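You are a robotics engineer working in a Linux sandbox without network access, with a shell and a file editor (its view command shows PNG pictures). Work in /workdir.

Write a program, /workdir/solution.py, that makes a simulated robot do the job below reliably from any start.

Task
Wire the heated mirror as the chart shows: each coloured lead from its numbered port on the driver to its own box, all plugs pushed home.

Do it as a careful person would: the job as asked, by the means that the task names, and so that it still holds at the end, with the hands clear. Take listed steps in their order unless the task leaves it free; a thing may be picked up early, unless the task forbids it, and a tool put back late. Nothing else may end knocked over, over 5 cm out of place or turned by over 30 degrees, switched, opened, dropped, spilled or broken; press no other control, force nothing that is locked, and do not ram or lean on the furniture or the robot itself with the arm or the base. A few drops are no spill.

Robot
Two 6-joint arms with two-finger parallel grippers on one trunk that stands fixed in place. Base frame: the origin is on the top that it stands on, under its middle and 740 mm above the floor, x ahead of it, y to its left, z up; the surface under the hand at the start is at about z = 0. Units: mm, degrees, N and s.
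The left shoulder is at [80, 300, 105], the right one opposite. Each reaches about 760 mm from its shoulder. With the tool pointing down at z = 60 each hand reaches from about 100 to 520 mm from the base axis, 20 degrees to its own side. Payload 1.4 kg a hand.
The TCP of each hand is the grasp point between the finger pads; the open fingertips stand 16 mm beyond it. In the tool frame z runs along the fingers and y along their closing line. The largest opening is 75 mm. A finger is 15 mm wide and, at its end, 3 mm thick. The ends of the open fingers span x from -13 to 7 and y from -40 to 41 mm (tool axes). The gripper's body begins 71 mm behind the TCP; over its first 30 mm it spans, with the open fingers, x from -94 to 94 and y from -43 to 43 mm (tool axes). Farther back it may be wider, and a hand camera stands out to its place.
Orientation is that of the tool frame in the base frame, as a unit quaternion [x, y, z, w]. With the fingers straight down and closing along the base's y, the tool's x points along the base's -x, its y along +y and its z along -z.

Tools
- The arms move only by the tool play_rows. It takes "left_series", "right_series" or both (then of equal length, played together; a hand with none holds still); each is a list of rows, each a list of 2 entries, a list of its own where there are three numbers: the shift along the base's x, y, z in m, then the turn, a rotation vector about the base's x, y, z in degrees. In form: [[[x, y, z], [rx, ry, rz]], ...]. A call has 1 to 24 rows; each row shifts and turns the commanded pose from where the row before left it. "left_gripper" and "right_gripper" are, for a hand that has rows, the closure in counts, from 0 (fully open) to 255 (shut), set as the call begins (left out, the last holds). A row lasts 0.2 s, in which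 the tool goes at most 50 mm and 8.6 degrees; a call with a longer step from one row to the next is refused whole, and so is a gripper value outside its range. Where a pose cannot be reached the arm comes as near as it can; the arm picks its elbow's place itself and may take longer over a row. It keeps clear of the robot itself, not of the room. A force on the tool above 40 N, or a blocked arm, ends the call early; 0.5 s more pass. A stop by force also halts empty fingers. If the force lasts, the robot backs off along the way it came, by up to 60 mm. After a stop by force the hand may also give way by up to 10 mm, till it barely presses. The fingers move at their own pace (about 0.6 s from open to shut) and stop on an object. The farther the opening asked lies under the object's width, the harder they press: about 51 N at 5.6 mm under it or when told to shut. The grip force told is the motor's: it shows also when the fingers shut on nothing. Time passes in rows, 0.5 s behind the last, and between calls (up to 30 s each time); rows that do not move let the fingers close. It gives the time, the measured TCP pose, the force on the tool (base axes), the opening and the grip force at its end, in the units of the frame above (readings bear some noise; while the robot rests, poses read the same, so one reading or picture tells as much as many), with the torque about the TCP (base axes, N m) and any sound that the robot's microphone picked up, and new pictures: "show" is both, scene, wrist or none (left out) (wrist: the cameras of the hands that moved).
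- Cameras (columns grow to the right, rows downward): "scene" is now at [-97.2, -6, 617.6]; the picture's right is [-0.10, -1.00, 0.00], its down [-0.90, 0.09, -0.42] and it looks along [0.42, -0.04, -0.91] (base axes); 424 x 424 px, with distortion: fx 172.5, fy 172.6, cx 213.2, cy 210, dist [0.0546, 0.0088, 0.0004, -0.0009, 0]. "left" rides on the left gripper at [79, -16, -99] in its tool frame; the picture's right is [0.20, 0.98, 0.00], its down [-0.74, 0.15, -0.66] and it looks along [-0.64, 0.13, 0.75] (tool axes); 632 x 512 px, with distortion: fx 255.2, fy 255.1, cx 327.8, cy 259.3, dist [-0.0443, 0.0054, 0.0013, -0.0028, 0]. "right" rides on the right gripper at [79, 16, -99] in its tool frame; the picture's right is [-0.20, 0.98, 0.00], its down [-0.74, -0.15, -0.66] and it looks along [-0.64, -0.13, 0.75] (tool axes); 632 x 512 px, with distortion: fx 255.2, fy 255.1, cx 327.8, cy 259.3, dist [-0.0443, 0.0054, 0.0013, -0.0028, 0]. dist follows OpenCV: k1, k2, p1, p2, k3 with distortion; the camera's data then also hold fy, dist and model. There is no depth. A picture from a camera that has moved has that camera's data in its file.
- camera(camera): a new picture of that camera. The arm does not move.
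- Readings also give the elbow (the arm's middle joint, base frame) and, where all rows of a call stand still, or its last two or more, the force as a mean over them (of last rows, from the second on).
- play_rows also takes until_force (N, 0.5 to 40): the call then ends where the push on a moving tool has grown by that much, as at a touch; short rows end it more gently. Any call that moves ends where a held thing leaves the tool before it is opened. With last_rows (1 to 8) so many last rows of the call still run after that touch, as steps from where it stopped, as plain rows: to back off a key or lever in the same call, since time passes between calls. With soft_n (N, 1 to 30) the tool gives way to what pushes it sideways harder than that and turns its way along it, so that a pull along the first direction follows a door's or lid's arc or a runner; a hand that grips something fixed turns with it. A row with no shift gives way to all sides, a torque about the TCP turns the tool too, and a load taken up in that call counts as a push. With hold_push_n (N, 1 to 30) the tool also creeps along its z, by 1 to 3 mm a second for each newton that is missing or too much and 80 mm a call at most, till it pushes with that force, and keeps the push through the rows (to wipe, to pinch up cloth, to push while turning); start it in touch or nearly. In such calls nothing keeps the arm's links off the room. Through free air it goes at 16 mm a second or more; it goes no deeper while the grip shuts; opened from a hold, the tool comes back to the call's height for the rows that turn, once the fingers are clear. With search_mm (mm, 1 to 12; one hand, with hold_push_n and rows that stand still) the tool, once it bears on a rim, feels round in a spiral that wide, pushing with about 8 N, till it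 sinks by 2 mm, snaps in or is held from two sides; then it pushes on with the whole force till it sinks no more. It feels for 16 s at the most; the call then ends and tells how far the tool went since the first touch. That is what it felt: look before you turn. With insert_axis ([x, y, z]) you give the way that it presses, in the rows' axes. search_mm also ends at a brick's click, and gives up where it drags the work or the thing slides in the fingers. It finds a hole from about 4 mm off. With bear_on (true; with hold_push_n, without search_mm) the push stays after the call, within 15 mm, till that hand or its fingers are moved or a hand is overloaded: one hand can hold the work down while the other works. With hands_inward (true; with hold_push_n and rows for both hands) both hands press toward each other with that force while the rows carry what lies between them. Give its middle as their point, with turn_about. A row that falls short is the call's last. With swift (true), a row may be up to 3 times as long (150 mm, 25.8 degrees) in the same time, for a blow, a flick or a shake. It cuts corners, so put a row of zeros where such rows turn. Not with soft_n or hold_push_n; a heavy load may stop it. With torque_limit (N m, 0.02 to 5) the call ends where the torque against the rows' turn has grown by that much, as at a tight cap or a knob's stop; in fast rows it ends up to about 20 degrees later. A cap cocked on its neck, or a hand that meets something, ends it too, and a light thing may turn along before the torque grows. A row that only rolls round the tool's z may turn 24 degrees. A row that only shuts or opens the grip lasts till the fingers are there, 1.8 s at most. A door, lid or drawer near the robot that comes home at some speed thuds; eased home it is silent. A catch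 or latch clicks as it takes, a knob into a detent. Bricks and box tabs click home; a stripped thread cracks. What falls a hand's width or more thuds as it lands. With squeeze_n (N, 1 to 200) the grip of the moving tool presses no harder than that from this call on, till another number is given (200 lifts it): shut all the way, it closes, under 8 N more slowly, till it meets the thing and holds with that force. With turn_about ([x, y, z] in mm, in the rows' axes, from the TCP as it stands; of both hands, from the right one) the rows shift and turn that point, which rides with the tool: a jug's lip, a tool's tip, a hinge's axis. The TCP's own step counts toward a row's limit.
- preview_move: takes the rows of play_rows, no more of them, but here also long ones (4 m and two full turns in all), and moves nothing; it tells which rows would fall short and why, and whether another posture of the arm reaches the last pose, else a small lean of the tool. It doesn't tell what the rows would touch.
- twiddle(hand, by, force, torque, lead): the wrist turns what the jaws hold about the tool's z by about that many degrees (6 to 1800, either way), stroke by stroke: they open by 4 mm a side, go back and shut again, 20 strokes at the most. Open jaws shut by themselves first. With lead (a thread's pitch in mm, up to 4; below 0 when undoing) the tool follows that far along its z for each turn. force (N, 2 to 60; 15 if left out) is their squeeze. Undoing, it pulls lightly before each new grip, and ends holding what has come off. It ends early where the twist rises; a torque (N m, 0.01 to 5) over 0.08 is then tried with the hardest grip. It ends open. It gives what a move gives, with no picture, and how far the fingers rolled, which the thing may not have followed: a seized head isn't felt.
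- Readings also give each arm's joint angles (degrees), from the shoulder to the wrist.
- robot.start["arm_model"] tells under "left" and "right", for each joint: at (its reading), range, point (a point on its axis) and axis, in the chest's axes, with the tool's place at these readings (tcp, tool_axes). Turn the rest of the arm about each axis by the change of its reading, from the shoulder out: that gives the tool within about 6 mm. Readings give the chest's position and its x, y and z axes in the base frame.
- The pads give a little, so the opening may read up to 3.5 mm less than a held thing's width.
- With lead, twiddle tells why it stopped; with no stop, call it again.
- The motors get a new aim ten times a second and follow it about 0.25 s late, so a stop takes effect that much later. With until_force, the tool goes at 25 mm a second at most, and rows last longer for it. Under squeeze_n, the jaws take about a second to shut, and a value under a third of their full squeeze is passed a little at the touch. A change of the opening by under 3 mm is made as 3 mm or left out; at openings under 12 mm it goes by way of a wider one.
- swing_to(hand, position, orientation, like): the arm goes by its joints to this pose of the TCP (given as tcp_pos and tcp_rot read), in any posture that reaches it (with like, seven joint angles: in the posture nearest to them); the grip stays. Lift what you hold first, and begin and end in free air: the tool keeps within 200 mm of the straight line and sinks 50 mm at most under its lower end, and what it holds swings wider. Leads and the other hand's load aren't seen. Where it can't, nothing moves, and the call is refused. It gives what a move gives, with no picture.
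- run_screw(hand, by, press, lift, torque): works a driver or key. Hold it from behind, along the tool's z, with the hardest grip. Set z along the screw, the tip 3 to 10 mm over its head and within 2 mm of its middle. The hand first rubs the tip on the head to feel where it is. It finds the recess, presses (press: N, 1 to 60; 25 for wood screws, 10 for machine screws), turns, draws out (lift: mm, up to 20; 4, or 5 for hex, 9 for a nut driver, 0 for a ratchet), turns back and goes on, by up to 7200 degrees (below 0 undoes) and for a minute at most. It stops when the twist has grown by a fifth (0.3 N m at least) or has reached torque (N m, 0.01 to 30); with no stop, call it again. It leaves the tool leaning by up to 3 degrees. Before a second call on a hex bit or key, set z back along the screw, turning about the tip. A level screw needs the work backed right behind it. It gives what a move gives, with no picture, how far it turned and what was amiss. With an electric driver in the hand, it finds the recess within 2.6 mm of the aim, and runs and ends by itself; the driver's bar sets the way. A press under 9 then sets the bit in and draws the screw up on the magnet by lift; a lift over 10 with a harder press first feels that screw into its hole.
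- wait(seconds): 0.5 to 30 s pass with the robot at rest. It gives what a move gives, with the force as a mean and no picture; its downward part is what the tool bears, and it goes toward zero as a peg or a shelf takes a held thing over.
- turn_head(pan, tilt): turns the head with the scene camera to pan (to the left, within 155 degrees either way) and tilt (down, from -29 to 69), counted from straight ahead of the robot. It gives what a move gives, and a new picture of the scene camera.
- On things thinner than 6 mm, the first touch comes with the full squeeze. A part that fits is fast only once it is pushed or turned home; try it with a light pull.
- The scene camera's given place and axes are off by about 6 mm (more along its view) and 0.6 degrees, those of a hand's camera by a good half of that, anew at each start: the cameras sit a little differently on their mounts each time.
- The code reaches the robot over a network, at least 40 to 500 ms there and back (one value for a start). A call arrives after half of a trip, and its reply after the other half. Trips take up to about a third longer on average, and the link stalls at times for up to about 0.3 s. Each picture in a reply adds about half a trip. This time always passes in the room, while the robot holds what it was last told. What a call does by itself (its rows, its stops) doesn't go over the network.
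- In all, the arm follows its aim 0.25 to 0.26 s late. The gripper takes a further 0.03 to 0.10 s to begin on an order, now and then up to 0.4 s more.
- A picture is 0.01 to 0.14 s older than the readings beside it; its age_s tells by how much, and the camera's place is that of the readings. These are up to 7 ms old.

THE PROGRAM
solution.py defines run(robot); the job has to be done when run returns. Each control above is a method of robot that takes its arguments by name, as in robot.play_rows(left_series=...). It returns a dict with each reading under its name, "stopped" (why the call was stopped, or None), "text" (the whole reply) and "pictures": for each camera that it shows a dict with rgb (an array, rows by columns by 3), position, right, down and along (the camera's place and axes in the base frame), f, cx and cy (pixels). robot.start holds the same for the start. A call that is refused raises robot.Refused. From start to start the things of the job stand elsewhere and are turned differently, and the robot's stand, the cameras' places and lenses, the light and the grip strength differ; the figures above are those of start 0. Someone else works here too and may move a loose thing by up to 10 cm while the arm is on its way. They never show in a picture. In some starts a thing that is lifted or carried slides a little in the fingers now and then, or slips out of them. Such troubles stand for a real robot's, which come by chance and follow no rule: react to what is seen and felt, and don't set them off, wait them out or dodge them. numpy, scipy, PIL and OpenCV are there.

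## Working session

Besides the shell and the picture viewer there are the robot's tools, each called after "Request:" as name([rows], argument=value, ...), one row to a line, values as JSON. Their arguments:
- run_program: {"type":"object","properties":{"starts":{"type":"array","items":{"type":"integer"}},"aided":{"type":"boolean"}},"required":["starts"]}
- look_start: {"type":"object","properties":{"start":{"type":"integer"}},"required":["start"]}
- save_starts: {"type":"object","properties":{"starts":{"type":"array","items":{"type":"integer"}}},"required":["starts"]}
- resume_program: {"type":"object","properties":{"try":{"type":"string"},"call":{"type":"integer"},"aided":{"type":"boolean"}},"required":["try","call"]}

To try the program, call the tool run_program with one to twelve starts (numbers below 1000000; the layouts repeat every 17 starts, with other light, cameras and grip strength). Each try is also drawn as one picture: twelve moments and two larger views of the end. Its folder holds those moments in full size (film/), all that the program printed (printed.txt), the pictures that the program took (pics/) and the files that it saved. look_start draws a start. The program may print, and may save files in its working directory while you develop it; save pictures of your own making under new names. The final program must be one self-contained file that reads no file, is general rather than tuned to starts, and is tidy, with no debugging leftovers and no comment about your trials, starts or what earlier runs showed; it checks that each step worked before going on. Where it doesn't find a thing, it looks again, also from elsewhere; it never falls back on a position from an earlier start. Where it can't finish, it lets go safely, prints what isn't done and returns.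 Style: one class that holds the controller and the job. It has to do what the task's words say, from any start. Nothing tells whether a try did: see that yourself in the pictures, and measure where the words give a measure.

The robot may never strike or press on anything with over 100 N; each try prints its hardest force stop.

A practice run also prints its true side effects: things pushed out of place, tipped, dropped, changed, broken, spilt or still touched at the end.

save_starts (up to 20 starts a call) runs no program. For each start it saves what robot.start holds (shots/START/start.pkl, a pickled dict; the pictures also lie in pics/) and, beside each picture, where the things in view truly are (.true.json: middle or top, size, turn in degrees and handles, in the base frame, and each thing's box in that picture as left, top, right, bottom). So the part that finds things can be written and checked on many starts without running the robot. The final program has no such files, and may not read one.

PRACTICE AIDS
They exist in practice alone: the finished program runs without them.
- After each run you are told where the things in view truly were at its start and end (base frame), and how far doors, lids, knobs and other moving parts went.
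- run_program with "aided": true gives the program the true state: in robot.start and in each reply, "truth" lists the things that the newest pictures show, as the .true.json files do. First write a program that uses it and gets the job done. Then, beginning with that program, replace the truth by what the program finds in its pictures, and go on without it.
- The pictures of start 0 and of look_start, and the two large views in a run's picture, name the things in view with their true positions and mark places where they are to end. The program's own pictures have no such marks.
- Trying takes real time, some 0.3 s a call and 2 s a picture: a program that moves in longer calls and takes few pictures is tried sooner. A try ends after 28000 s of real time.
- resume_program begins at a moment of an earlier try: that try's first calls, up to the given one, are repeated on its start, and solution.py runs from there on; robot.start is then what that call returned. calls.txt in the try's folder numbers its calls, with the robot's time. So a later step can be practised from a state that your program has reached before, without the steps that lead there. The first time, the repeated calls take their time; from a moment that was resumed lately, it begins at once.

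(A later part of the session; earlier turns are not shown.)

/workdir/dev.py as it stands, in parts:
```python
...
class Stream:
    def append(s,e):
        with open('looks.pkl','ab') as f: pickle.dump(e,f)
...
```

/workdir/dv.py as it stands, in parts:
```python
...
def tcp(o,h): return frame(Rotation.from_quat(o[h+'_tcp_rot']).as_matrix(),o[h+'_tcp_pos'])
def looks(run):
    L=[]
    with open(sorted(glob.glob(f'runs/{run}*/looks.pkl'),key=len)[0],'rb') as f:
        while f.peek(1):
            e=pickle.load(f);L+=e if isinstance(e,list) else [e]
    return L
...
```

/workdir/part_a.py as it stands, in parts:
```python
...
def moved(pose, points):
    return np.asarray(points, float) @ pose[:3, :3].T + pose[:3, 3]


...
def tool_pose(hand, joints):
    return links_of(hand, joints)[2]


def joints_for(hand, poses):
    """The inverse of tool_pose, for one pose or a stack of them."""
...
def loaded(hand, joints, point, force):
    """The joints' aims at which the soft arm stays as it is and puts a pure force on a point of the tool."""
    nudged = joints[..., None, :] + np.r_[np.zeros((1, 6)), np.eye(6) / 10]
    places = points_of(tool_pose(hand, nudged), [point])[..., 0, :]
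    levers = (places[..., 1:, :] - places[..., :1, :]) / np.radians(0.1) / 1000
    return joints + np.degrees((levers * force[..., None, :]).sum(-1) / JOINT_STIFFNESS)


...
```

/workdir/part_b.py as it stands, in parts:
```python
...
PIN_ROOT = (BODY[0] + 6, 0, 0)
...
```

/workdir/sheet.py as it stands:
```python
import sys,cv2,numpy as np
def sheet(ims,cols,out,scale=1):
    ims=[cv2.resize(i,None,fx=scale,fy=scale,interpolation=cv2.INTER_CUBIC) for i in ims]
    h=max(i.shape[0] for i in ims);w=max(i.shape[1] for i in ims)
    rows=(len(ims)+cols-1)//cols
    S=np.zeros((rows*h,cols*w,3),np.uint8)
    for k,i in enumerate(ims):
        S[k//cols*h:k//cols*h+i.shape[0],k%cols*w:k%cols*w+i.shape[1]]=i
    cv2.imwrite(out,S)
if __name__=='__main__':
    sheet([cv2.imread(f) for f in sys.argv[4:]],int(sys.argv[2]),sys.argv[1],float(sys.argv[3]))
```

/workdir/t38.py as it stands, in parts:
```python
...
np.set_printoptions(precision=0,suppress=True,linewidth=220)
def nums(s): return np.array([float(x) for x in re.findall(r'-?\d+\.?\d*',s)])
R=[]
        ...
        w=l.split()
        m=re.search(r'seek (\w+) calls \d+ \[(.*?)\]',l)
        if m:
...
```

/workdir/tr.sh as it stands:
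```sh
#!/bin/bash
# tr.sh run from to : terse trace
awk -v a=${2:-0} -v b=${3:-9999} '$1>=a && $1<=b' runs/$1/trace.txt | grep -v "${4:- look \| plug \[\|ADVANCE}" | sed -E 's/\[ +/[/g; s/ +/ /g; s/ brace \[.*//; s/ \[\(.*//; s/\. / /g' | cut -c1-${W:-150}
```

View /workdir/v/a.png

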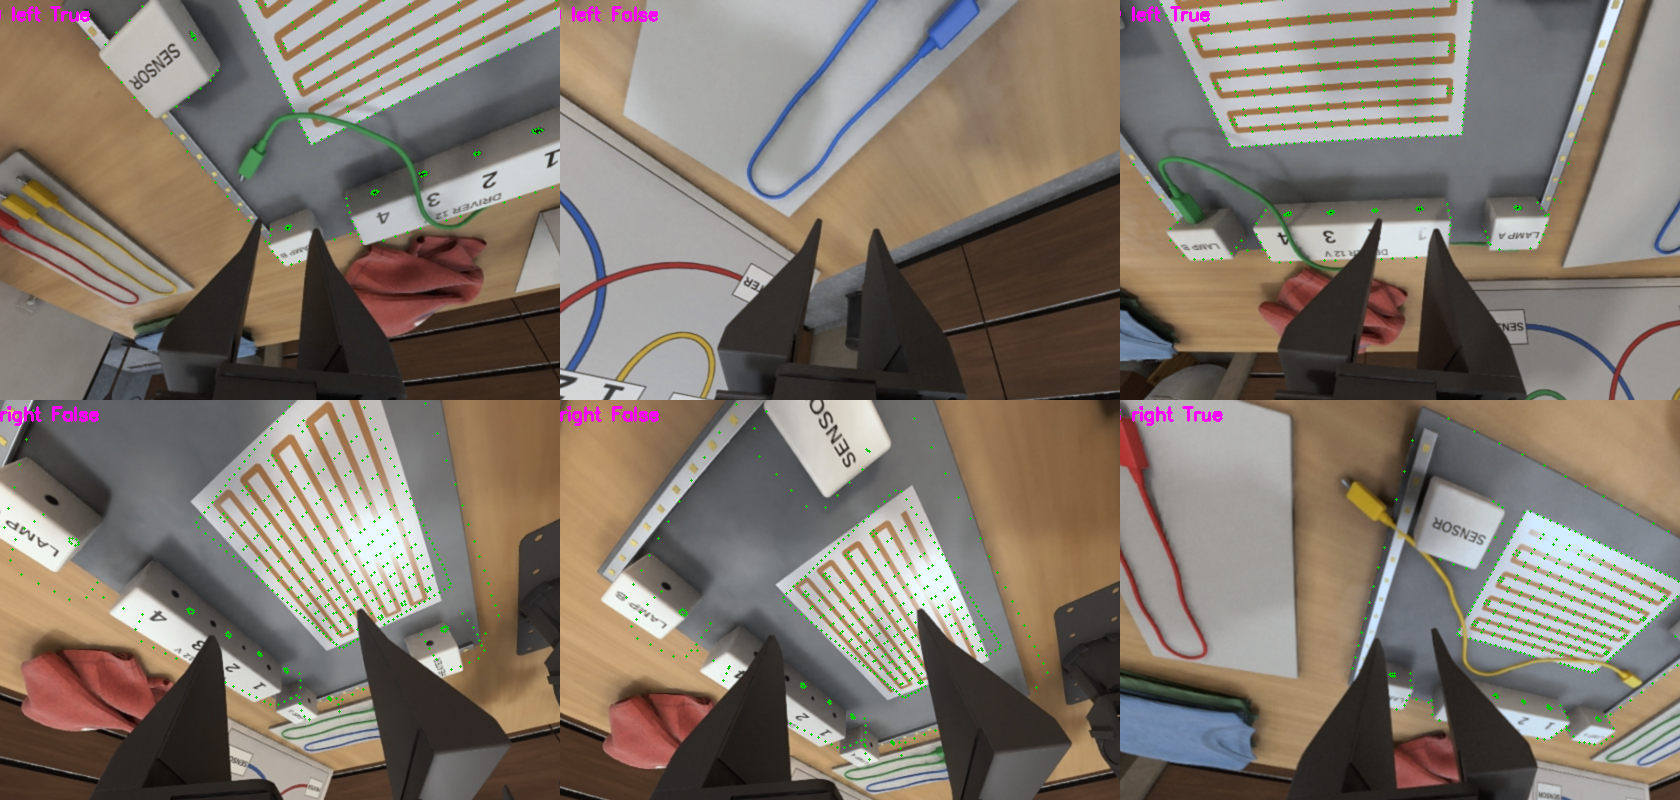

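```bash
cd /workdir && W=125 ./tr.sh 026_start12 480 1440 | grep -v "   at \|endings\| plan \|preview\|took\|depth\|HEARD" | cut -c1-125 | head -120
```

```text
480 924 at [-23.3 1.2 47.4 -0.7 0.2 0.1] true [-23.3 1.7 47.5] 89 held [-1 -0 0.6 -2.5] 
482 926 at [-13.7 -4.2 11.9 -0.5 0.1 -0.4] true [-14.6 -3.7 11.5] 90 held [-0.8 -0 0.4 -1.9] 
487 932 seek green calls 2 [-38.3 -61.2 18.6 0.6 -87.7]
497 944 LAY green left 0 [-5 -45 -48.]
500 948 at [-23.7 -2.1 47.1 -0.3 -1.1 -0.4] true [-24.1 -2 47.5] 89 held [0.5 -0 -0.1 -1.6] 
502 949 at [-9 0.1 12 -0.2 -1.4 0.2] true [-9.8 -0.2 12.5] 88 held [0.6 0 -0.3 -2.5] 
507 956 seek green calls 2 [-9.6 -49.8 18.7 -0.9 -70.2]
520 978 INSERT green right 4 LAMP B lean 0 mirror [293.6 19.3 8.8]
523 983 at [-31.9 0.4 39.6 0.2 0.3 0.7] true [-32.2 0.8 39 ] 91 held [-0.8 -0.1 0.8 1 ] 
525 985 at [-31.5 -0.5 4.3 0.3 0.5 0.2] true [-31.4 -0.3 3 ] 91 held [-2 0 1.8 1.3] 
527 986 at [-27 -0.9 -1.4 -0.2 0.3 -0.1] true [-26.3 0 -3 ] 91 held [-2.1 -0 1.8 0.2] 
529 988 at [-14.1 0.9 2.8 -0 -0.8 -0.5] true [-13 1.4 1 ] 92 held [-2.5 0 2 -0.9] 
531 989 at [-13.3 -0.2 0.2 -0.1 -0.2 -0.5] true [-12.2 0.3 -1 ] 91 held [-2.2 -0 2 0.3] 
533 990 at [-10.9 -0.2 2.1 -0.7 -0.6 -0.6] true [-10.2 0.1 0 ] 92 held [-2.4 0 2.1 -0.2] 
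535 991 at [-10.9 -0.2 2.2 -0.7 -0.6 -0.6] true [-10.2 0.1 0 ] 92 held [-3 0.1 2.5 0.4] 
537 992 at [-11 -0.3 2.2 -0.6 -0.4 -0.6] true [-10.2 0.1 0 ] 92 held [-2.7 -0 2.1 0.4] 
539 994 at [-11 -0.2 2.1 -0.6 -0.4 -0.6] true [-10.2 0.1 0 ] 92 held [-2.9 0.1 2.3 0.4] 
545 1006 braced left [-109.2 -39.4 14.3] tilt 30 calls 5
547 1012 push 14 snap
547 1012 SEATED LAMP B [294.2 19 8.7]
554 1029 seek green calls 3 [17.4 222 10.6 0.9 94.8]
563 1042 LAY green left 1 [-95 60 96.]
566 1046 at [-19.7 -1.6 48 -0.8 -0.9 0.2] true [-19 -2.4 47.5] 92 held [0 0.1 -0.6 -2.3] 
568 1047 at [-13.2 0.3 9.8 0 -0.1 -0 ] true [-12.3 0.2 10.5] 91 held [-0.2 -0.1 -0.8 -2.7] 
573 1054 seek green calls 2 [-110.6 68.2 19.2 3.5 119.7]
585 1076 INSERT green right 4 4 lean 0 mirror [292.8 20 8.4]
588 1082 at [-31.7 2.9 39.5 1.2 0.9 -0.1] true [-30.6 2.5 39 ] 89 held [-1.6 0.2 1.6 1.8] 
590 1084 at [-31.7 -3.1 2.4 0.2 0.1 -0.3] true [-29.2 -2.7 1 ] 90 held [-1.7 -0 1.8 0.6] 
592 1085 at [-24.9 1.2 -0.4 -0.2 -0.5 0.4] true [-22.7 1.6 -1 ] 89 held [-1.3 -0.1 1.5 -0.3] 
594 1086 at [-14.4 0.8 2.2 -0.2 -0.8 0.1] true [-12.8 0.3 1 ] 90 held [-1.4 -0.1 1.9 1.2] 
596 1088 at [-12.2 -0.4 1 -0.4 -0.6 0.1] true [-9.8 -0 0 ] 90 held [-1.4 -0 1.9 1.4] 
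602 1098 braced left [-110.5 38.9 12.8] tilt 15 calls 5
604 1104 push 14 
605 1104 at [-6.6 -0.3 3.1 -0.6 -0.1 0.4] true [-3.8 -0.7 1 ] 89 held [-1.8 -0 2.1 -1.1] 
607 1110 push 19 snap
607 1110 SEATED 4 [292.9 18.9 8.4]
612 1123 seek red calls 2 [-110.9 -382.2 16.8 0.9 155.5]
635 1139 LAY red right 5 [-95 -60 108.]
638 1144 at [-22.1 -3.2 52.4 -0.2 -3.1 -0.4] true [-22.2 -2.9 51.5] 94 held [1.4 -0.1 2.2 -7.2] 
640 1146 at [-9.4 -0.1 13 -0.5 -3.4 0.4] true [-10.6 0.6 11.5] 91 held [1.6 -0.3 2.5 -7.3] 
645 1156 seek red calls 2 [-95.6 -58.5 22.8 24 109.5]
661 1178 INSERT red left 3 HEATER lean 10 mirror [292.5 18.9 8.4]
664 1182 at [-31.1 -1.8 40.5 9.4 -1.1 -0 ] true [-28.6 -2.9 42 ] 93 held [4.5 0.4 3.8 -7 ] 
666 1184 at [-31.2 -0.3 4.2 9.9 1.2 0.3] true [-28.3 -1 6 ] 92 held [3.8 0.4 3.5 -4.3] 
668 1185 at [-24.3 1.2 -1 10.3 0.2 -0.1] true [-21.1 0.2 1 ] 93 held [3.7 0.5 3.7 -2.6] 
670 1187 at [-17.4 -0.1 1.4 10.1 0.2 -0.1] true [-14.2 -0.7 3 ] 93 held [3.1 0.3 3.3 -6.1] 
672 1188 at [-14 -0.5 0.7 10.1 -0 -0.2] true [-10.2 -1.2 2 ] 93 held [3.7 0.3 3 -4.8] 
674 1189 at [-8.6 -0.5 1.5 10.1 -9 -1.8] true [-8.2 -1.4 3 ] 93 held [6.4 0.3 3.4 -13.8] 
676 1191 at [-11.3 -0.1 -1.8 10.2 -8.9 -1.7] true [-10.2 -1.2 0 ] 93 held none 
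681 1201 braced right [-30 -118 14.7] tilt 1 calls 4
683 1206 push 14 
684 1206 at [-10.5 0.4 -2 10.5 -11.4 -2 ] true [-3.1 -1 0 ] 92 held [0 0.4 3 -16.4] INSECURE [-1.1 0.3 -3.3] 
686 1208 at [-10.6 0.2 -2.9 10.2 -13 -1.6] true [-3.1 -1 -1 ] 94 held none INSECURE [-1.1 0.3 -3.3] 
686 1208 FAILED HEATER [291.7 18.3 8.4]
688 1214 LAY red left 3 [-95 0 84.]
693 1220 at [104.4 9.3 17.9 -0.6 -3.2 -12.2] true [109.8 8.4 23.5] 82 held none INSECURE [-1.1 0.3 -3.3] 
695 1224 at [-25.9 12.7 28.9 0.1 11.8 -3.4] true [-18.8 13.7 39.5] 73 held [0.1 -0.7 -1.7 -10.1] INSECURE [-0.4 1.4 1.2] 
702 1241 seek red calls 4 [-104.9 10.9 18.8 0.7 121.3]
712 1264 INSERT red left 3 HEATER lean 0 mirror [334.2 -76.7 21.9]
715 1268 at [-29.8 -1.2 36.1 -0.3 -0.2 0.1] true [-29.7 -2.2 41 ] 91 held [3.3 0.5 2.9 -2 ] 
717 1269 at [-33.8 -1.2 5 -0.4 0.7 -0 ] true [-33.5 -0.9 10 ] 91 held [3 0.5 2.9 -1 ] 
719 1270 at [-23.1 1.1 -2.9 0.1 -0.1 -0.3] true [-23 1.7 2 ] 91 held [2.8 0.5 2.7 -1.9] 
721 1272 at [-17.1 1.6 1.9 0.1 0.1 -0.3] true [-16.7 1.5 7 ] 91 held [3.2 0.5 2.7 -4.1] 
723 1274 at [-12.5 0.2 1 0 -0.4 -0.2] true [-11.6 0.7 6 ] 92 held [2.7 0.5 2.3 -2.3] 
728 1282 braced right [-28.4 -157.5 12.1] tilt 0 calls 4
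730 1288 push 14 
731 1288 at [-9.2 -0.1 -0.9 0.7 -9.1 -0.3] true [-4.4 0.2 6 ] 91 held [-1.1 0.2 1.4 -11.5] 
733 1290 at [-8.2 0 -0.9 0.8 -11.1 -0.2] true [-4.4 0.2 5 ] 92 held [0.9 0.4 2.7 -12.4] 
733 1290 FAILED HEATER [333.7 -77.1 21.6]
738 1298 seek red calls 2 [-85 110 33 0 90.]
753 1328 seek red calls 2 [-85 111 33 0 90.]
759 1346 LOST red [214.8 -4.8 33 0 0 111.1]
761 1349 seek red calls 2 [-85 109.7 33 0 90 ]
780 1381 seek red calls 2 [-85 111 33 0 90.]
786 1399 LOST red [214.4 -6 33 0 0 111 ]
788 1402 seek red calls 2 [-85 110.6 33 0 90 ]
803 1432 seek red calls 2 [-85 111.1 33 0 90 ]
809 1450 LOST red [214.3 -5.8 33 0 0 110.9]
811 1452 seek red calls 2 [-85 110.6 33 0 90 ]
815 1460 LOST red [214.7 -6.4 33 0 0 111 ]
817 1463 seek red calls 2 [-85 110.1 33 0 90 ]
828 1485 INSERT red right 6 HEATER lean -30 mirror [332.8 -78.7 20.8]
834 1496 braced left [51.3 121.1 14.2] tilt 0 calls 5
836 1502 push 14 
837 1502 at [-6.4 -2.3 -4.3 -29.8 3.1 -1.3] true [-3.8 -1 3 ] 92 held [-0.9 0.8 1.1 2.7] 
839 1508 push 19 
840 1508 at [-4.4 -3.2 -6 -30.1 4 -1.5] true [-0.9 -2.1 3 ] 92 held [-1.5 1.3 -2 5.8] INSECURE [-2.1 -1.7 1.1] 
842 1510 at [-4.5 -4.2 -8.5 -29.9 2.6 -1.1] true [-1.6 -1.1 5 ] 94 held [-1.4 1.6 -3.8 3.5] INSECURE [-2.1 -2.2 3.5] 
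842 1510 FAILED HEATER [331 -79 20.8]
844 1516 LAY red right 6 [-95 -30 72.]
849 1522 at [130.2 40.9 11.1 -5 4.5 -19.5] true [138.5 38.4 44.5] 85 held none INSECURE [-2.1 -2.2 3.5] 
851 1527 at [22.3 18 25.6 5.4 -31.7 -0.4] true [137.9 37.5 50.5] 87 held [7.2 1.8 2.3 -21.1] INSECURE [-10.3 -2.5 2.5] NOREG
858 1538 seek red calls 4 [-85 111.1 33 0 90 ]
874 1556 seek red calls 2 [-85 111.5 33 0 90 ]
883 1565 LOST red [334.1 -285.6 33 0 0 145.4]
885 1568 seek red calls 2 [-85 111.1 33 0 90 ]
902 1586 seek red calls 2 [-85 111.4 33 0 90 ]
911 1595 LOST red [332.9 -284.7 33 0 0 145.3]
913 1598 seek red calls 2 [-85 111.2 33 0 90 ]
922 1606 LOST red [331.7 -284 33 0 0 145.3]
924 1609 seek red calls 2 [-85 111.3 33 0 90 ]
941 1627 seek red calls 2 [-85 111.3 33 0 90 ]
950 1635 LOST red [331.2 -283.2 33 0 0 145.2]
952 1638 seek red calls 2 [-85 111.2 33 0 90 ]
961 1646 LOST red [331.9 -283.7 33 0 0 145.2]
963 1649 seek red calls 2 [-85 111.3 33 0 90 ]
981 1670 seek blue calls 3 [487 609.4 13.8 1.6 107.5]
992 1684 LAY blue left 2 [-5 150 -60.]
997 1697 at [-18.5 4.6 48.2 -1.2 -7.7 -0.5] true [-16 7.7 52.5] 94 held [0.7 -0.2 0.7 -4.8] 
997 1697 SETBACK the left arm cannot reach its goal
997 1697 LAY blue left 2 [-5 150 -60.]
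1000 1700 at [-20.7 -0.8 48.1 -7.3 -5.1 0.5] true [-17.5 2.5 53.5] 91 held [0.6 -0.5 -0.1 -5.5] 
1010 1727 seek blue calls 6 [-46.4 238.1 6.8 3.7 42.4]
1021 1742 LAY blue right 5 [-35 45 -120.]
1025 1750 at [-19.6 -3.3 47.9 0.8 -0.7 0.2] true [-19.5 -4.2 53.5] 86 held [-0.8 0.7 -2.7 -2.4] 
1027 1752 at [-10.7 0.6 12.6 0.1 0.7 0 ] true [-9.7 0.1 17.5] 86 held [1.4 0.1 0.5 0.9] 
1032 1761 seek blue calls 2 [-34.1 48.7 19.6 5.8 -155.4]
1040 1774 INSERT blue right 4 SENSOR lean 0 mirror [471 -278.2 55.2]
1043 1778 at [-34.7 2.5 34.2 0.8 -0.9 -0.7] true [-32.3 1.4 44 ] 93 held [1.1 -0.6 0.4 -3.3] 
1045 1780 at [-36.1 1.3 5.2 0.4 -1.1 -0.3] true [-33.1 0.9 15 ] 92 held [0.6 -0.1 0.4 -7 ] 
```

```bash
cd /workdir && cat > film.py <<'E'
# film.py RUN:idx ... : crops of the film frames round the table
import sys,glob,cv2
from sheet import sheet
ims=[]
for a in sys.argv[1:]:
    r,ix=a.split(':');F=sorted(glob.glob(f'runs/{r}/film/*.png'))
    for i in ix.split(','):
        im=cv2.imread(F[int(i)]);im=cv2.resize(im[110:260,195:465],None,fx=2,fy=2,interpolation=cv2.INTER_CUBIC)
        cv2.putText(im,r[4:]+' '+F[int(i)].split('/')[-1][:-4],(5,18),0,.55,(255,0,255),2);ims.append(im)
sheet(ims,min(3,len(ims)),'v/a.png')
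E
python3 film.py 026_start12:5,7,9,10,11 026_start3:11 026_start14:11 026_start0:5,11
```

```text
(no output)
```

View /workdir/v/a.png

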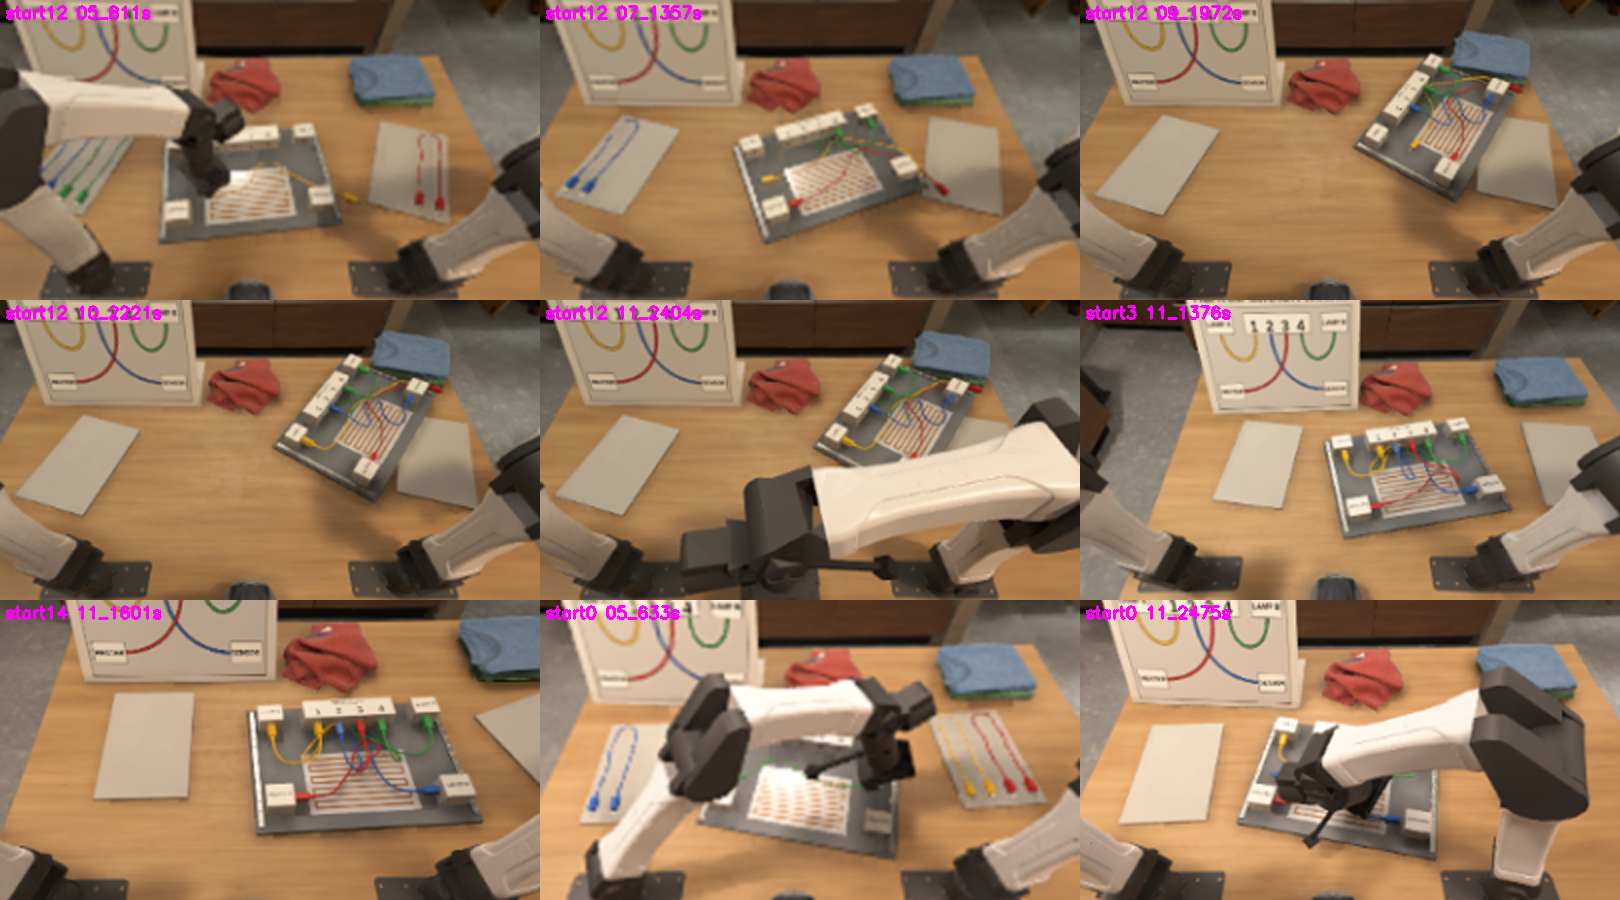

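```bash
cd /workdir && cat > ev.py <<'E'
# ev.py RUN [from to]: one line per advance
import re,sys
def sq(s): return re.sub(r'\.(?=[ \]])','',re.sub(r' +',' ',s).replace('[ ','[').replace(' ]',']'))
def ints(s): return '(%s)'%','.join('%d'%round(float(x)) for x in re.findall(r'-?\d+\.?\d*',s))
a,b=(int(sys.argv[2]),int(sys.argv[3])) if len(sys.argv)>2 else (0,9999)
line='';last=None;rep=0
def flush():
    global line,last,rep
    k=re.sub(r'^\d+ |\(.*?\)','',line)
    if k==last and 'SEATED' not in k: rep+=1
    else:
        if rep: print('   ... x%d'%rep)
        rep=0
        if line: print(line)
    last=k;line=''
for l in open('runs/%s/trace.txt'%sys.argv[1]):
    w=l.split()
    if not w or not w[0].isdigit() or not a<=int(w[0])<=b: continue
    k=w[2]
    if k=='ADVANCE': flush();line='%s %s>%s'%(w[0],w[3][:3],''.join(w[4:]))
    elif k=='seek': m=re.search(r'\[(.*?)\]',l).group(1).split();line+=' @'+ints(' '.join([m[0],m[1],m[4]]))
    elif k=='LAY': line+=' LAY %s%d%s'%(w[4][0],int(w[5])%4,ints(re.search(r'\[(.*?)\]',l).group(1)))
    elif k=='INSERT': line+=' INS %s%d/%s'%(w[4][0],int(w[5])%4,w[w.index('lean')+1])
    elif k=='push': line+=' p'+w[3]
    elif k in('SEATED','FAILED','LOST','LINEUP','CARRIED','INSPECT','STOP','TEXT'): line+=' '+k
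    elif k in('SETBACK','CRASH','END','NOTE'): line+=' '+k+' '+' '.join(w[3:])[-60:]
    elif k=='depth' and 'INSPECT' in line: line+=' '+w[-1]
flush();flush()
E
for s in 0 5 3 14; do echo == $s; python3 ev.py 026_start$s | cut -c1-200; done
```

```text
== 0
13 gre>LAMPB @(-121,292,-167) LAY l1(-80,-60,-132)
33 gre>LAMPB @(-80,-53,-102) LAY l0(10,-150,-36)
   ... x8
234 gre>LAMPB @(52,-79,-69) LAY r1(10,-150,-36)
254 gre>LAMPB @(6,-149,-81) LAY l0(10,-150,-36)
   ... x4
370 gre>LAMPB @(58,-76,-61) LAY r2(10,-150,-36)
391 gre>LAMPB @(9,-146,-78) LAY l0(10,-150,-36)
   ... x2
455 yel>LAMPA @(36,-347,-164) LAY r1(-80,-60,132)
476 yel>LAMPA @(-78,-61,127) LAY r0(-5,45,48)
   ... x2
532 yel>LAMPA @(-7,47,74) INS l0/0 p14 SEATED
583 yel>1 @(18,-223,-91) LAY r1(-95,-60,-96)
605 yel>1 @(-112,-68,-122) INS l0/0 p14 p14 p14 p19 SEATED
673 blu>SENSOR @(-134,374,-166) LAY l1(-95,60,-108)
719 blu>SENSOR @(-94,56,-110) INS r3/-30 p14 p19 p24 FAILED
787 blu>SENSOR @(-85,-108,-90) LOST
   ... x2
880 blu>SENSOR @(-85,-108,-90)
919 blu>SENSOR @(-85,-108,-90) LOST
   ... x4
1076 blu>SENSOR @(-85,-108,-90)
1117 blu>SENSOR @(-85,-108,-90) LOST
   ... x4
1274 blu>SENSOR @(-85,-108,-90)
1315 blu>SENSOR @(-85,-108,-90) LOST
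   ... x1
1379 red>HEATER @(54,-435,-164) LAY r1(-50,-75,120)
1400 red>HEATER @(-46,-83,121) INS l3/0 LINEUP FAILED LAY l3(-95,60,96)
1432 red>HEATER @(-101,54,107) INS l1/-10 p14 FAILED
1470 red>HEATER @(-85,110,90) LOST
1476 red>HEATER @(-85,110,90) INS l1/-10 p14 p19 SEATED
1499 red>3 @(0,-292,-85) INS r0/0 p14 p19 SEATED INSPECT -0.4 -0.5 0.0 -0.1
1562 gre>LAMPB @(-5,-140,-89) LAY l0(10,-150,-36)
1587 gre>LAMPB @(12,-148,-59) INS r0/0 p14 p14 SEATED
1634 gre>4 @(-88,216,131) LAY l3(-35,-60,108)
1657 gre>4 @(-42,-50,162) LOST
   ... x1
1675 gre>4 @(-42,-50,164) TEXT SETBACK the right arm cannot reach its goal CRASH ^^^^^^^^^^^^^^^^^^^^^^^^ | RuntimeError: too many setbacks | END 5 real 3500 s cpu 303
== 5
14 yel>LAMPA @(5,-365,-162) LAY r1(-95,15,120)
64 yel>LAMPA @(-93,10,109) INS r0/0 SETBACK the free hand cannot hold the mirror
136 yel>LAMPA @(64,149,24) TEXT TEXT SETBACK the left hand did not arrive
148 yel>LAMPA @(65,150,24) TEXT TEXT LAY l0(10,150,36)
172 yel>LAMPA @(2,145,80) INS r0/0 SETBACK the free hand cannot hold the mirror
248 yel>LAMPA @(64,151,19) TEXT TEXT SETBACK the left hand did not arrive
260 yel>LAMPA @(64,151,19) TEXT TEXT
271 yel>LAMPA @(64,151,20) TEXT TEXT LAY l0(10,150,36)
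301 yel>LAMPA @(4,146,77) INS r0/0 SETBACK the free hand cannot hold the mirror CRASH ^^^^^^^^^^^^^^^^^^^^^^^^ | RuntimeError: too many setbacks | END 0 real 708 s cpu 68
== 3
14 yel>LAMPA @(-118,-312,163) LAY r1(-5,120,108)
35 yel>LAMPA @(-5,114,82)
51 yel>LAMPA @(-5,114,81) INS l1/10 p14 p14 p19 SEATED
103 yel>1 @(-67,-220,-98) INS r0/30 p14 p19 SEATED
144 gre>LAMPB @(3,335,160) LAY r3(-20,-150,-96)
169 gre>LAMPB @(-19,-149,-91) INS r0/0 p14 p14 p19 SEATED
230 gre>4 @(-22,222,89) INS r0/0 p14 p19 STOP p24 STOP p29 FAILED
284 gre>4 @(61,-63,0) INS r0/0 p14 p19 STOP p24 STOP p29 SEATED
320 blu>SENSOR @(30,413,161) LAY l1(-80,30,-156)
344 blu>SENSOR @(-76,33,-127) INS r1/0 p14 p19 p24 SEATED
386 blu>2 @(10,305,76) INS r0/0 LINEUP FAILED LAY r0(-50,75,60)
418 blu>2 @(-58,84,65) INS r0/0 p14 p19 STOP p24 STOP p29 FAILED
465 blu>2 @(60,21,0) INS l0/-20 p14 p19 p24 STOP p29 SEATED
497 red>HEATER @(-135,-395,167) LAY r1(-95,30,96)
534 red>HEATER @(-95,33,98) INS l3/0 p14 FAILED
570 red>HEATER @(-85,113,90) LOST
580 red>HEATER @(-85,113,90)
598 red>HEATER @(-85,113,90) LOST
606 red>HEATER @(-85,113,90)
620 red>HEATER @(-85,112,90) LOST
   ... x1
638 red>HEATER @(-85,112,90) INS r0/-30 p14 p19 SEATED
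667 red>3 @(-122,-302,-112) INS r0/0 p14 SEATED INSPECT -1.0 0.9 0.7 -1.2 3.8 3.5 3.5 -0.9 0.3 -1.3
726 blu>2 @(60,21,0) INS l2/-10 p14 p19 p24 STOP p29 SEATED INSPECT -1.0 0.7 1.0 -1.3 -0.4 -0.7 0.2 -1.4 SETBACK None END 8 real 2178 s cpu 155
== 14
14 gre>LAMPB @(-15,340,178) LAY r3(-20,-120,-84)
41 gre>LAMPB @(-19,-113,-90) INS r0/0 p14 p19 SEATED
79 gre>4 @(-47,222,94) INS r0/0 p14 p19 SEATED
118 yel>LAMPA @(-103,-369,-160) LAY r1(-95,-15,96)
167 yel>LAMPA @(-94,-15,98) INS r0/10 SETBACK the free hand cannot hold the mirror
239 yel>LAMPA @(66,150,20) TEXT
   ... x1
265 yel>LAMPA @(66,150,20) TEXT TEXT
   ... x1
293 yel>LAMPA @(66,150,21) TEXT LAY l1(10,150,24)
326 yel>LAMPA @(16,161,60) INS r0/30 p14 p14 SEATED
395 yel>1 @(-66,-219,-96) INS r0/20 p14 SEATED
429 blu>SENSOR @(-17,426,176) LAY l1(-80,30,-144)
451 blu>SENSOR @(-77,34,-115) INS r1/0 LINEUP FAILED LAY r1(-35,-90,-72)
487 blu>SENSOR @(-39,-97,-70) INS r0/0 p14 p19 p24 SEATED
527 blu>2 @(-33,297,83) INS r0/10 p14 p19 p24 p29 p14 p19 STOP p24 STOP p29 FAILED
608 blu>2 @(38,28,-12) INS r0/10 LINEUP FAILED LAY r0(-35,90,60)
639 blu>2 @(-32,92,55) INS r0/10 p14 p19 STOP p24 STOP p29 FAILED
686 blu>2 @(62,21,0)
704 blu>2 @(62,21,0) INS l2/-10 p14 p19 p24 STOP p29 SEATED
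740 red>HEATER @(-75,-448,-161) LAY r1(-95,30,96)
790 red>HEATER @(-93,28,98) INS l3/0 p14 p19 p24 SEATED
829 red>3 @(-70,-314,-90) INS r0/0 p14 p19 SEATED INSPECT -0.7 0.4 -0.7 -1.2 3.0 -1.0 -0.4 -1.0 SETBACK None END 8 real 2505 s cpu 167
```

```bash
cd /workdir && (W=150 ./tr.sh 026_start3 250 320; echo; W=150 ./tr.sh 026_start3 440 497; echo;  W=150 ./tr.sh 026_start14 555 608) | grep -v "endings\| plan \|preview\|took\|depth\|HEARD" | sed -E 's/ held .*//; s/^([0-9]+) [0-9]+/\1/' | awk '/ at /{if(p){print;p=0}else{last=$0};next} /braced/{print last} {print; p=/push/}' | cut -c1-150; grep -n "play_rows" runs/026_start3/calls.txt | sed -n 1,2p | cut -c1-200
```

```text
260 at [-11.6 0.8 0.9 -0.2 -1 -0.1] true [-13.5 0.3 2 ] 85
266 braced left [-110.3 80 13 ] tilt 15 calls 5
268 push 14 
269 at [-4.5 -0.2 3 -1 -0.6 -0.3] true [-6.7 -1 4 ] 84
271 push 19 
272 at [-3.8 -0.2 2.8 -1 -0.7 -0.3] true [-5.5 -0.2 3 ] 84
274 STOP stopped in row 14 (right hand): the arm was blocked; the commanded pose is now the measured one
274 push 24 
275 at [-3.3 -0.3 3.1 -1.1 -0 -0.3] true [-5.5 -0.2 4 ] 83
277 STOP stopped in row 12 (right hand): the arm was blocked; the commanded pose is now the measured one
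277 push 29 
278 at [-3.2 -0.3 3.6 -1.3 1.6 -0.2] true [-3.6 -0.4 4 ] 81
280 FAILED 4 [314.4 -188.6 10.8]
286 seek green calls 2 [60.6 -63 33 0 0 ]
298 INSERT green right 4 4 lean 0 mirror [314.2 -188.6 10.8]
280 at [-3.4 -0.3 2.5 -1.1 -1.3 -0.2] true [-3.6 -0.4 3 ] 84
304 braced left [-110.4 78 12.4] tilt 15 calls 5
306 push 14 
307 at [-0.9 -1.3 0.7 -0.6 1.7 1.9] true [-3.8 -1.4 3 ] 85
309 push 19 
310 at [-1.8 -1.3 1.3 -0.7 2.5 1.7] true [-3.8 -1.4 3 ] 86
312 STOP stopped in row 14 (right hand): the arm was blocked; the commanded pose is now the measured one
312 push 24 
313 at [-1.7 -1.2 1.7 -0.6 4 1.8] true [-3.8 -1.4 3 ] 84
315 STOP stopped in row 12 (right hand): the arm was blocked; the commanded pose is now the measured one
315 push 29 
316 at [0.7 -1 1.5 -1 4.7 1.6] true [-1.6 -0.7 3 ] 84
316 SEATED 4 [314.1 -188.7 10.8]

441 at [-16.1 -0 1 -0.6 0.6 0.3] true [-13.2 -0.4 1 ] 88
447 braced left [-29.7 158.4 12.7] tilt 31 calls 5
449 push 14 
450 at [-7.2 -0.1 3.1 -0.4 0.9 0.6] true [-4 -0 2.] 86
452 push 19 
453 at [-6.4 -0.3 2.9 -0 0.3 0.6] true [-3 -0.2 2 ] 87
455 STOP stopped in row 14 (right hand): the arm was blocked; the commanded pose is now the measured one
455 push 24 
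456 at [-5.8 -0.3 2.9 -0.1 1.1 0.7] true [-3 -0.2 2 ] 86
458 push 29 
459 at [-5.5 -0.2 2.6 -0.3 1.8 0.4] true [-3 -0.2 2 ] 86
461 FAILED 2 [312.8 -187.8 10.6]
467 seek blue calls 2 [60 21 33 0 -0.]
477 INSERT blue left 0 2 lean -20 mirror [313.3 -187.7 10.8]
461 at [-5.8 0.3 1.5 0.4 -1.2 -0.6] true [-2.8 0.8 1 ] 89
482 braced right [-29.7 -120.4 10.3] tilt 0 calls 4
484 push 14 
485 at [-2.4 0.7 0.1 -20.3 -2.6 0.5] true [-2.8 0.8 2 ] 87
487 push 19 
488 at [-2.3 0.8 -0.2 -20.3 -4.6 1.5] true [-2.8 0.8 2 ] 87
490 push 24 
491 at [-1.7 0.7 -0.6 -20.5 -4.4 1.4] true [-2.8 0.8 2 ] 87
493 STOP stopped in row 13 (left hand): the arm was blocked; the commanded pose is now the measured one
493 push 29 
494 at [-0.9 0.4 -0.8 -20.3 -2.5 0.8] true [-2.8 0.8 2 ] 87
494 SEATED 2 [313.3 -187.5 10.8]

461 at [-5.8 0.3 1.5 0.4 -1.2 -0.6] true [-2.8 0.8 1 ] 89
558 braced left [-106.9 114.3 26.6] tilt 17 calls 5
560 push 14 
561 at [-7.5 -0.2 1.4 10.3 0.8 -0.2] true [-14.3 0.5 9 ] 84
563 push 19 
564 at [-7.7 -0.2 2.7 11.1 0.9 -0.1] true [-14.3 0.5 10 ] 84
567 push 24 
568 at [-9.4 -1.4 1.3 10.9 1.3 0 ] true [-16.4 -0.4 9 ] 83
576 push 29 
577 at [-8.7 -1.9 0.8 10.7 1.2 0.1] true [-15.4 -0.5 9 ] 83
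586 push 14 
587 at [-8.7 0.1 3.1 11 0.9 0.1] true [-15.3 1.5 11 ] 84
589 push 19 
590 at [-8.2 -0.4 2.8 10.9 0.7 0.2] true [-15.3 0.5 10 ] 84
592 STOP stopped in row 14 (right hand): the arm was blocked; the commanded pose is now the measured one
592 push 24 
593 at [-8.5 -0.3 3.6 10.5 2.6 0.5] true [-15.3 0.5 12 ] 82
601 STOP stopped in row 13 (right hand): the arm was blocked; the commanded pose is now the measured one
601 push 29 
602 at [-10.9 0.6 0.2 10.6 4.4 1.2] true [-17.3 1.6 9 ] 81
604 FAILED 2 [317.7 -190.7 4.4]
1:1 3.4 s play_rows
2:2 6.9 s play_rows
```

```bash
cd /workdir && cat > t39.py <<'E'
import re,sys,glob,pickle
from dv import looks,tcp
exec(open('part_a.py').read()+open('part_b.py').read())
np.set_printoptions(precision=0,suppress=True,linewidth=200)
out=[]
for d in sorted(glob.glob('runs/%s*'%sys.argv[1])):
    L=[e for e in looks(d[5:]) if e['hand']!='scene' and e['held']]
    stop='';snap=0
    for l in open(d+'/trace.txt'):
        w=l.split()
        if w[2]=='STOP': stop=' '.join(w[5:8])+' '+('blocked' if 'blocked' in l else 'force')
        if w[2]=='INSERT': tag=w[4][0]+str(int(w[5])%4)+' '+w[6][:4]
        if w[2]=='push':
            e=[e for e in L if e['n']<int(w[0])][-1];h=e['held']['hand'];T=tcp(e['state'],h);j=joints_for(h,T);F=int(w[3])*(T@e['held']['pose'])[:3,0]
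            a=loaded(h,j,moved(e['held']['pose'],PIN_ROOT),F);lead=norm((tool_pose(h,a)-T)[:3,3]+6*F/norm(F))
            if int(w[3])>14: out.append((lead,'%s %s p%s lead %.0f dq %s %s %s'%(d[14:],tag,w[3],lead,(a-j)[3:5],stop,'snap' if 'snap' in l else '')))
            stop=''
for _,s in sorted(out)[-42:]: print(s)
E
python3 t39.py 026; grep -c HEARD runs/026_start3/trace.txt runs/026_start14/trace.txt; grep -B3 SEATED runs/026_start3/trace.txt runs/026_start14/trace.txt | grep "push\|SEATED" | cut -c10-70 | paste - - 
```

```text
0 r0 3 p19 lead 112 dq [-14. -14.]  snap
3 l2 2 p19 lead 118 dq [-6. 14.]  
3 r0 HEAT p19 lead 123 dq [-18.  11.]  snap
0 r3 SENS p24 lead 123 dq [ 21. -14.]  
14 l2 2 p19 lead 126 dq [-7. 14.]  
14 l3 HEAT p19 lead 127 dq [23.  5.]  
12 r0 4 p19 lead 130 dq [-21.  -8.]  snap
3 r0 1 p19 lead 132 dq [-21.  -5.]  snap
4 r0 LAMP p19 lead 134 dq [-17. -12.]  snap
0 l0 1 p19 lead 135 dq [-21.   9.]  snap
3 r0 LAMP p19 lead 139 dq [-23.   4.]  snap
3 l0 2 p19 lead 139 dq [-9. 16.]  
3 r0 2 p19 lead 139 dq [-23.  -4.]  
12 r0 LAMP p24 lead 139 dq [-22.  14.]  
14 r0 LAMP p19 lead 142 dq [-23.   5.]  snap
3 r0 4 p19 lead 143 dq [-24.   1.]  
3 r0 4 p19 lead 145 dq [-24.   0.]  
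14 r0 2 p19 lead 145 dq [-24.  -4.]  
14 r0 2 p19 lead 146 dq [-24.  -4.]  
14 r0 2 p19 lead 147 dq [-23.  -4.]  
3 l2 2 p24 lead 147 dq [-7. 18.]  
14 r0 3 p19 lead 147 dq [-24.  -2.]  snap
14 l3 HEAT p24 lead 148 dq [28.  6.]  snap
14 r0 4 p19 lead 150 dq [-24.  -0.]  snap
14 l2 2 p24 lead 155 dq [-9. 17.]  
12 r0 LAMP p29 lead 167 dq [-26.  17.] row 12 (right force 
3 r0 2 p24 lead 176 dq [-29.  -5.] row 14 (right blocked 
3 l2 2 p29 lead 176 dq [-8. 21.] row 13 (left blocked snap
3 l0 2 p24 lead 177 dq [-11.  20.]  
3 r0 4 p24 lead 179 dq [-30.   1.] row 14 (right blocked 
3 r0 4 p24 lead 183 dq [-30.   0.] row 14 (right blocked 
14 r0 2 p24 lead 183 dq [-30.  -5.]  
14 r0 2 p24 lead 183 dq [-30.  -5.] row 14 (right blocked 
14 r0 2 p24 lead 185 dq [-29.  -5.] row 15 (right blocked 
14 l2 2 p29 lead 185 dq [-11.  20.] row 12 (left force snap
3 r0 4 p29 lead 209 dq [-36.   1.] row 12 (right blocked 
3 r0 2 p29 lead 211 dq [-35.  -6.] row 12 (left force 
14 r0 2 p29 lead 211 dq [-36.  -6.] row 13 (right blocked 
3 l0 2 p29 lead 216 dq [-14.  25.] row 13 (left blocked 
3 r0 4 p29 lead 217 dq [-36.   0.] row 12 (right blocked 
14 r0 2 p29 lead 219 dq [-35.  -6.] row 12 (right blocked 
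14 r0 2 p29 lead 219 dq [-36.  -6.]  
runs/026_start3/trace.txt:7
runs/026_start14/trace.txt:8
start3/trace.txt-100  197    push 19 snap	start3/trace.txt:100  197 SEATED LAMP A [ 315.3 -188.1   10.5
start3/trace.txt-140  263    push 19 snap	start3/trace.txt:140  263 SEATED 1 [ 314.4 -187.2   10.5]
start3/trace.txt-226  394    push 19 snap	start3/trace.txt:226  394 SEATED LAMP B [ 314.6 -188.4   10.7
start3/trace.txt-315  544    push 29 	start3/trace.txt:316  544 SEATED 4 [ 314.1 -188.7   10.8]
start3/trace.txt-382  656    push 24 snap	start3/trace.txt:382  656 SEATED SENSOR [ 313.2 -187.8   10.9
start3/trace.txt-493  839    push 29 	start3/trace.txt:494  839 SEATED 2 [ 313.3 -187.5   10.8]
start3/trace.txt-663 1187    push 19 snap	start3/trace.txt:663 1187 SEATED HEATER [ 313.6 -187.2   10.7
start3/trace.txt-702 1248    push 14 snap	start3/trace.txt:702 1248 SEATED 3 [ 313.3 -187.4   10.8]
start3/trace.txt-758 1337    push 29 snap	start3/trace.txt:758 1337 SEATED 2 [ 313.  -186.7   10.8]
start14/trace.txt- 75  150    push 19 snap	start14/trace.txt: 75  150 SEATED LAMP B [ 318.  -196.2    4.
start14/trace.txt-114  236    push 19 snap	start14/trace.txt:114  236 SEATED 4 [ 318.8 -194.3    4.6]
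start14/trace.txt-391  724    push 14 snap	start14/trace.txt:391  724 SEATED LAMP A [ 317.9 -191.8    4.
start14/trace.txt-425  784    push 14 snap	start14/trace.txt:425  784 SEATED 1 [ 317.3 -192.6    4.3]
start14/trace.txt-523  946    push 24 snap	start14/trace.txt:523  946 SEATED SENSOR [ 317.  -193.3    4.
start14/trace.txt-737 1315    push 29 snap	start14/trace.txt:737 1315 SEATED 2 [ 317.  -192.5    4.3]
start14/trace.txt-826 1488    push 24 snap	start14/trace.txt:826 1488 SEATED HEATER [ 317.8 -193.3    4.
start14/trace.txt-872 1564    push 19 snap	start14/trace.txt:872 1564 SEATED 3 [ 318.  -193.6    4.3]
```

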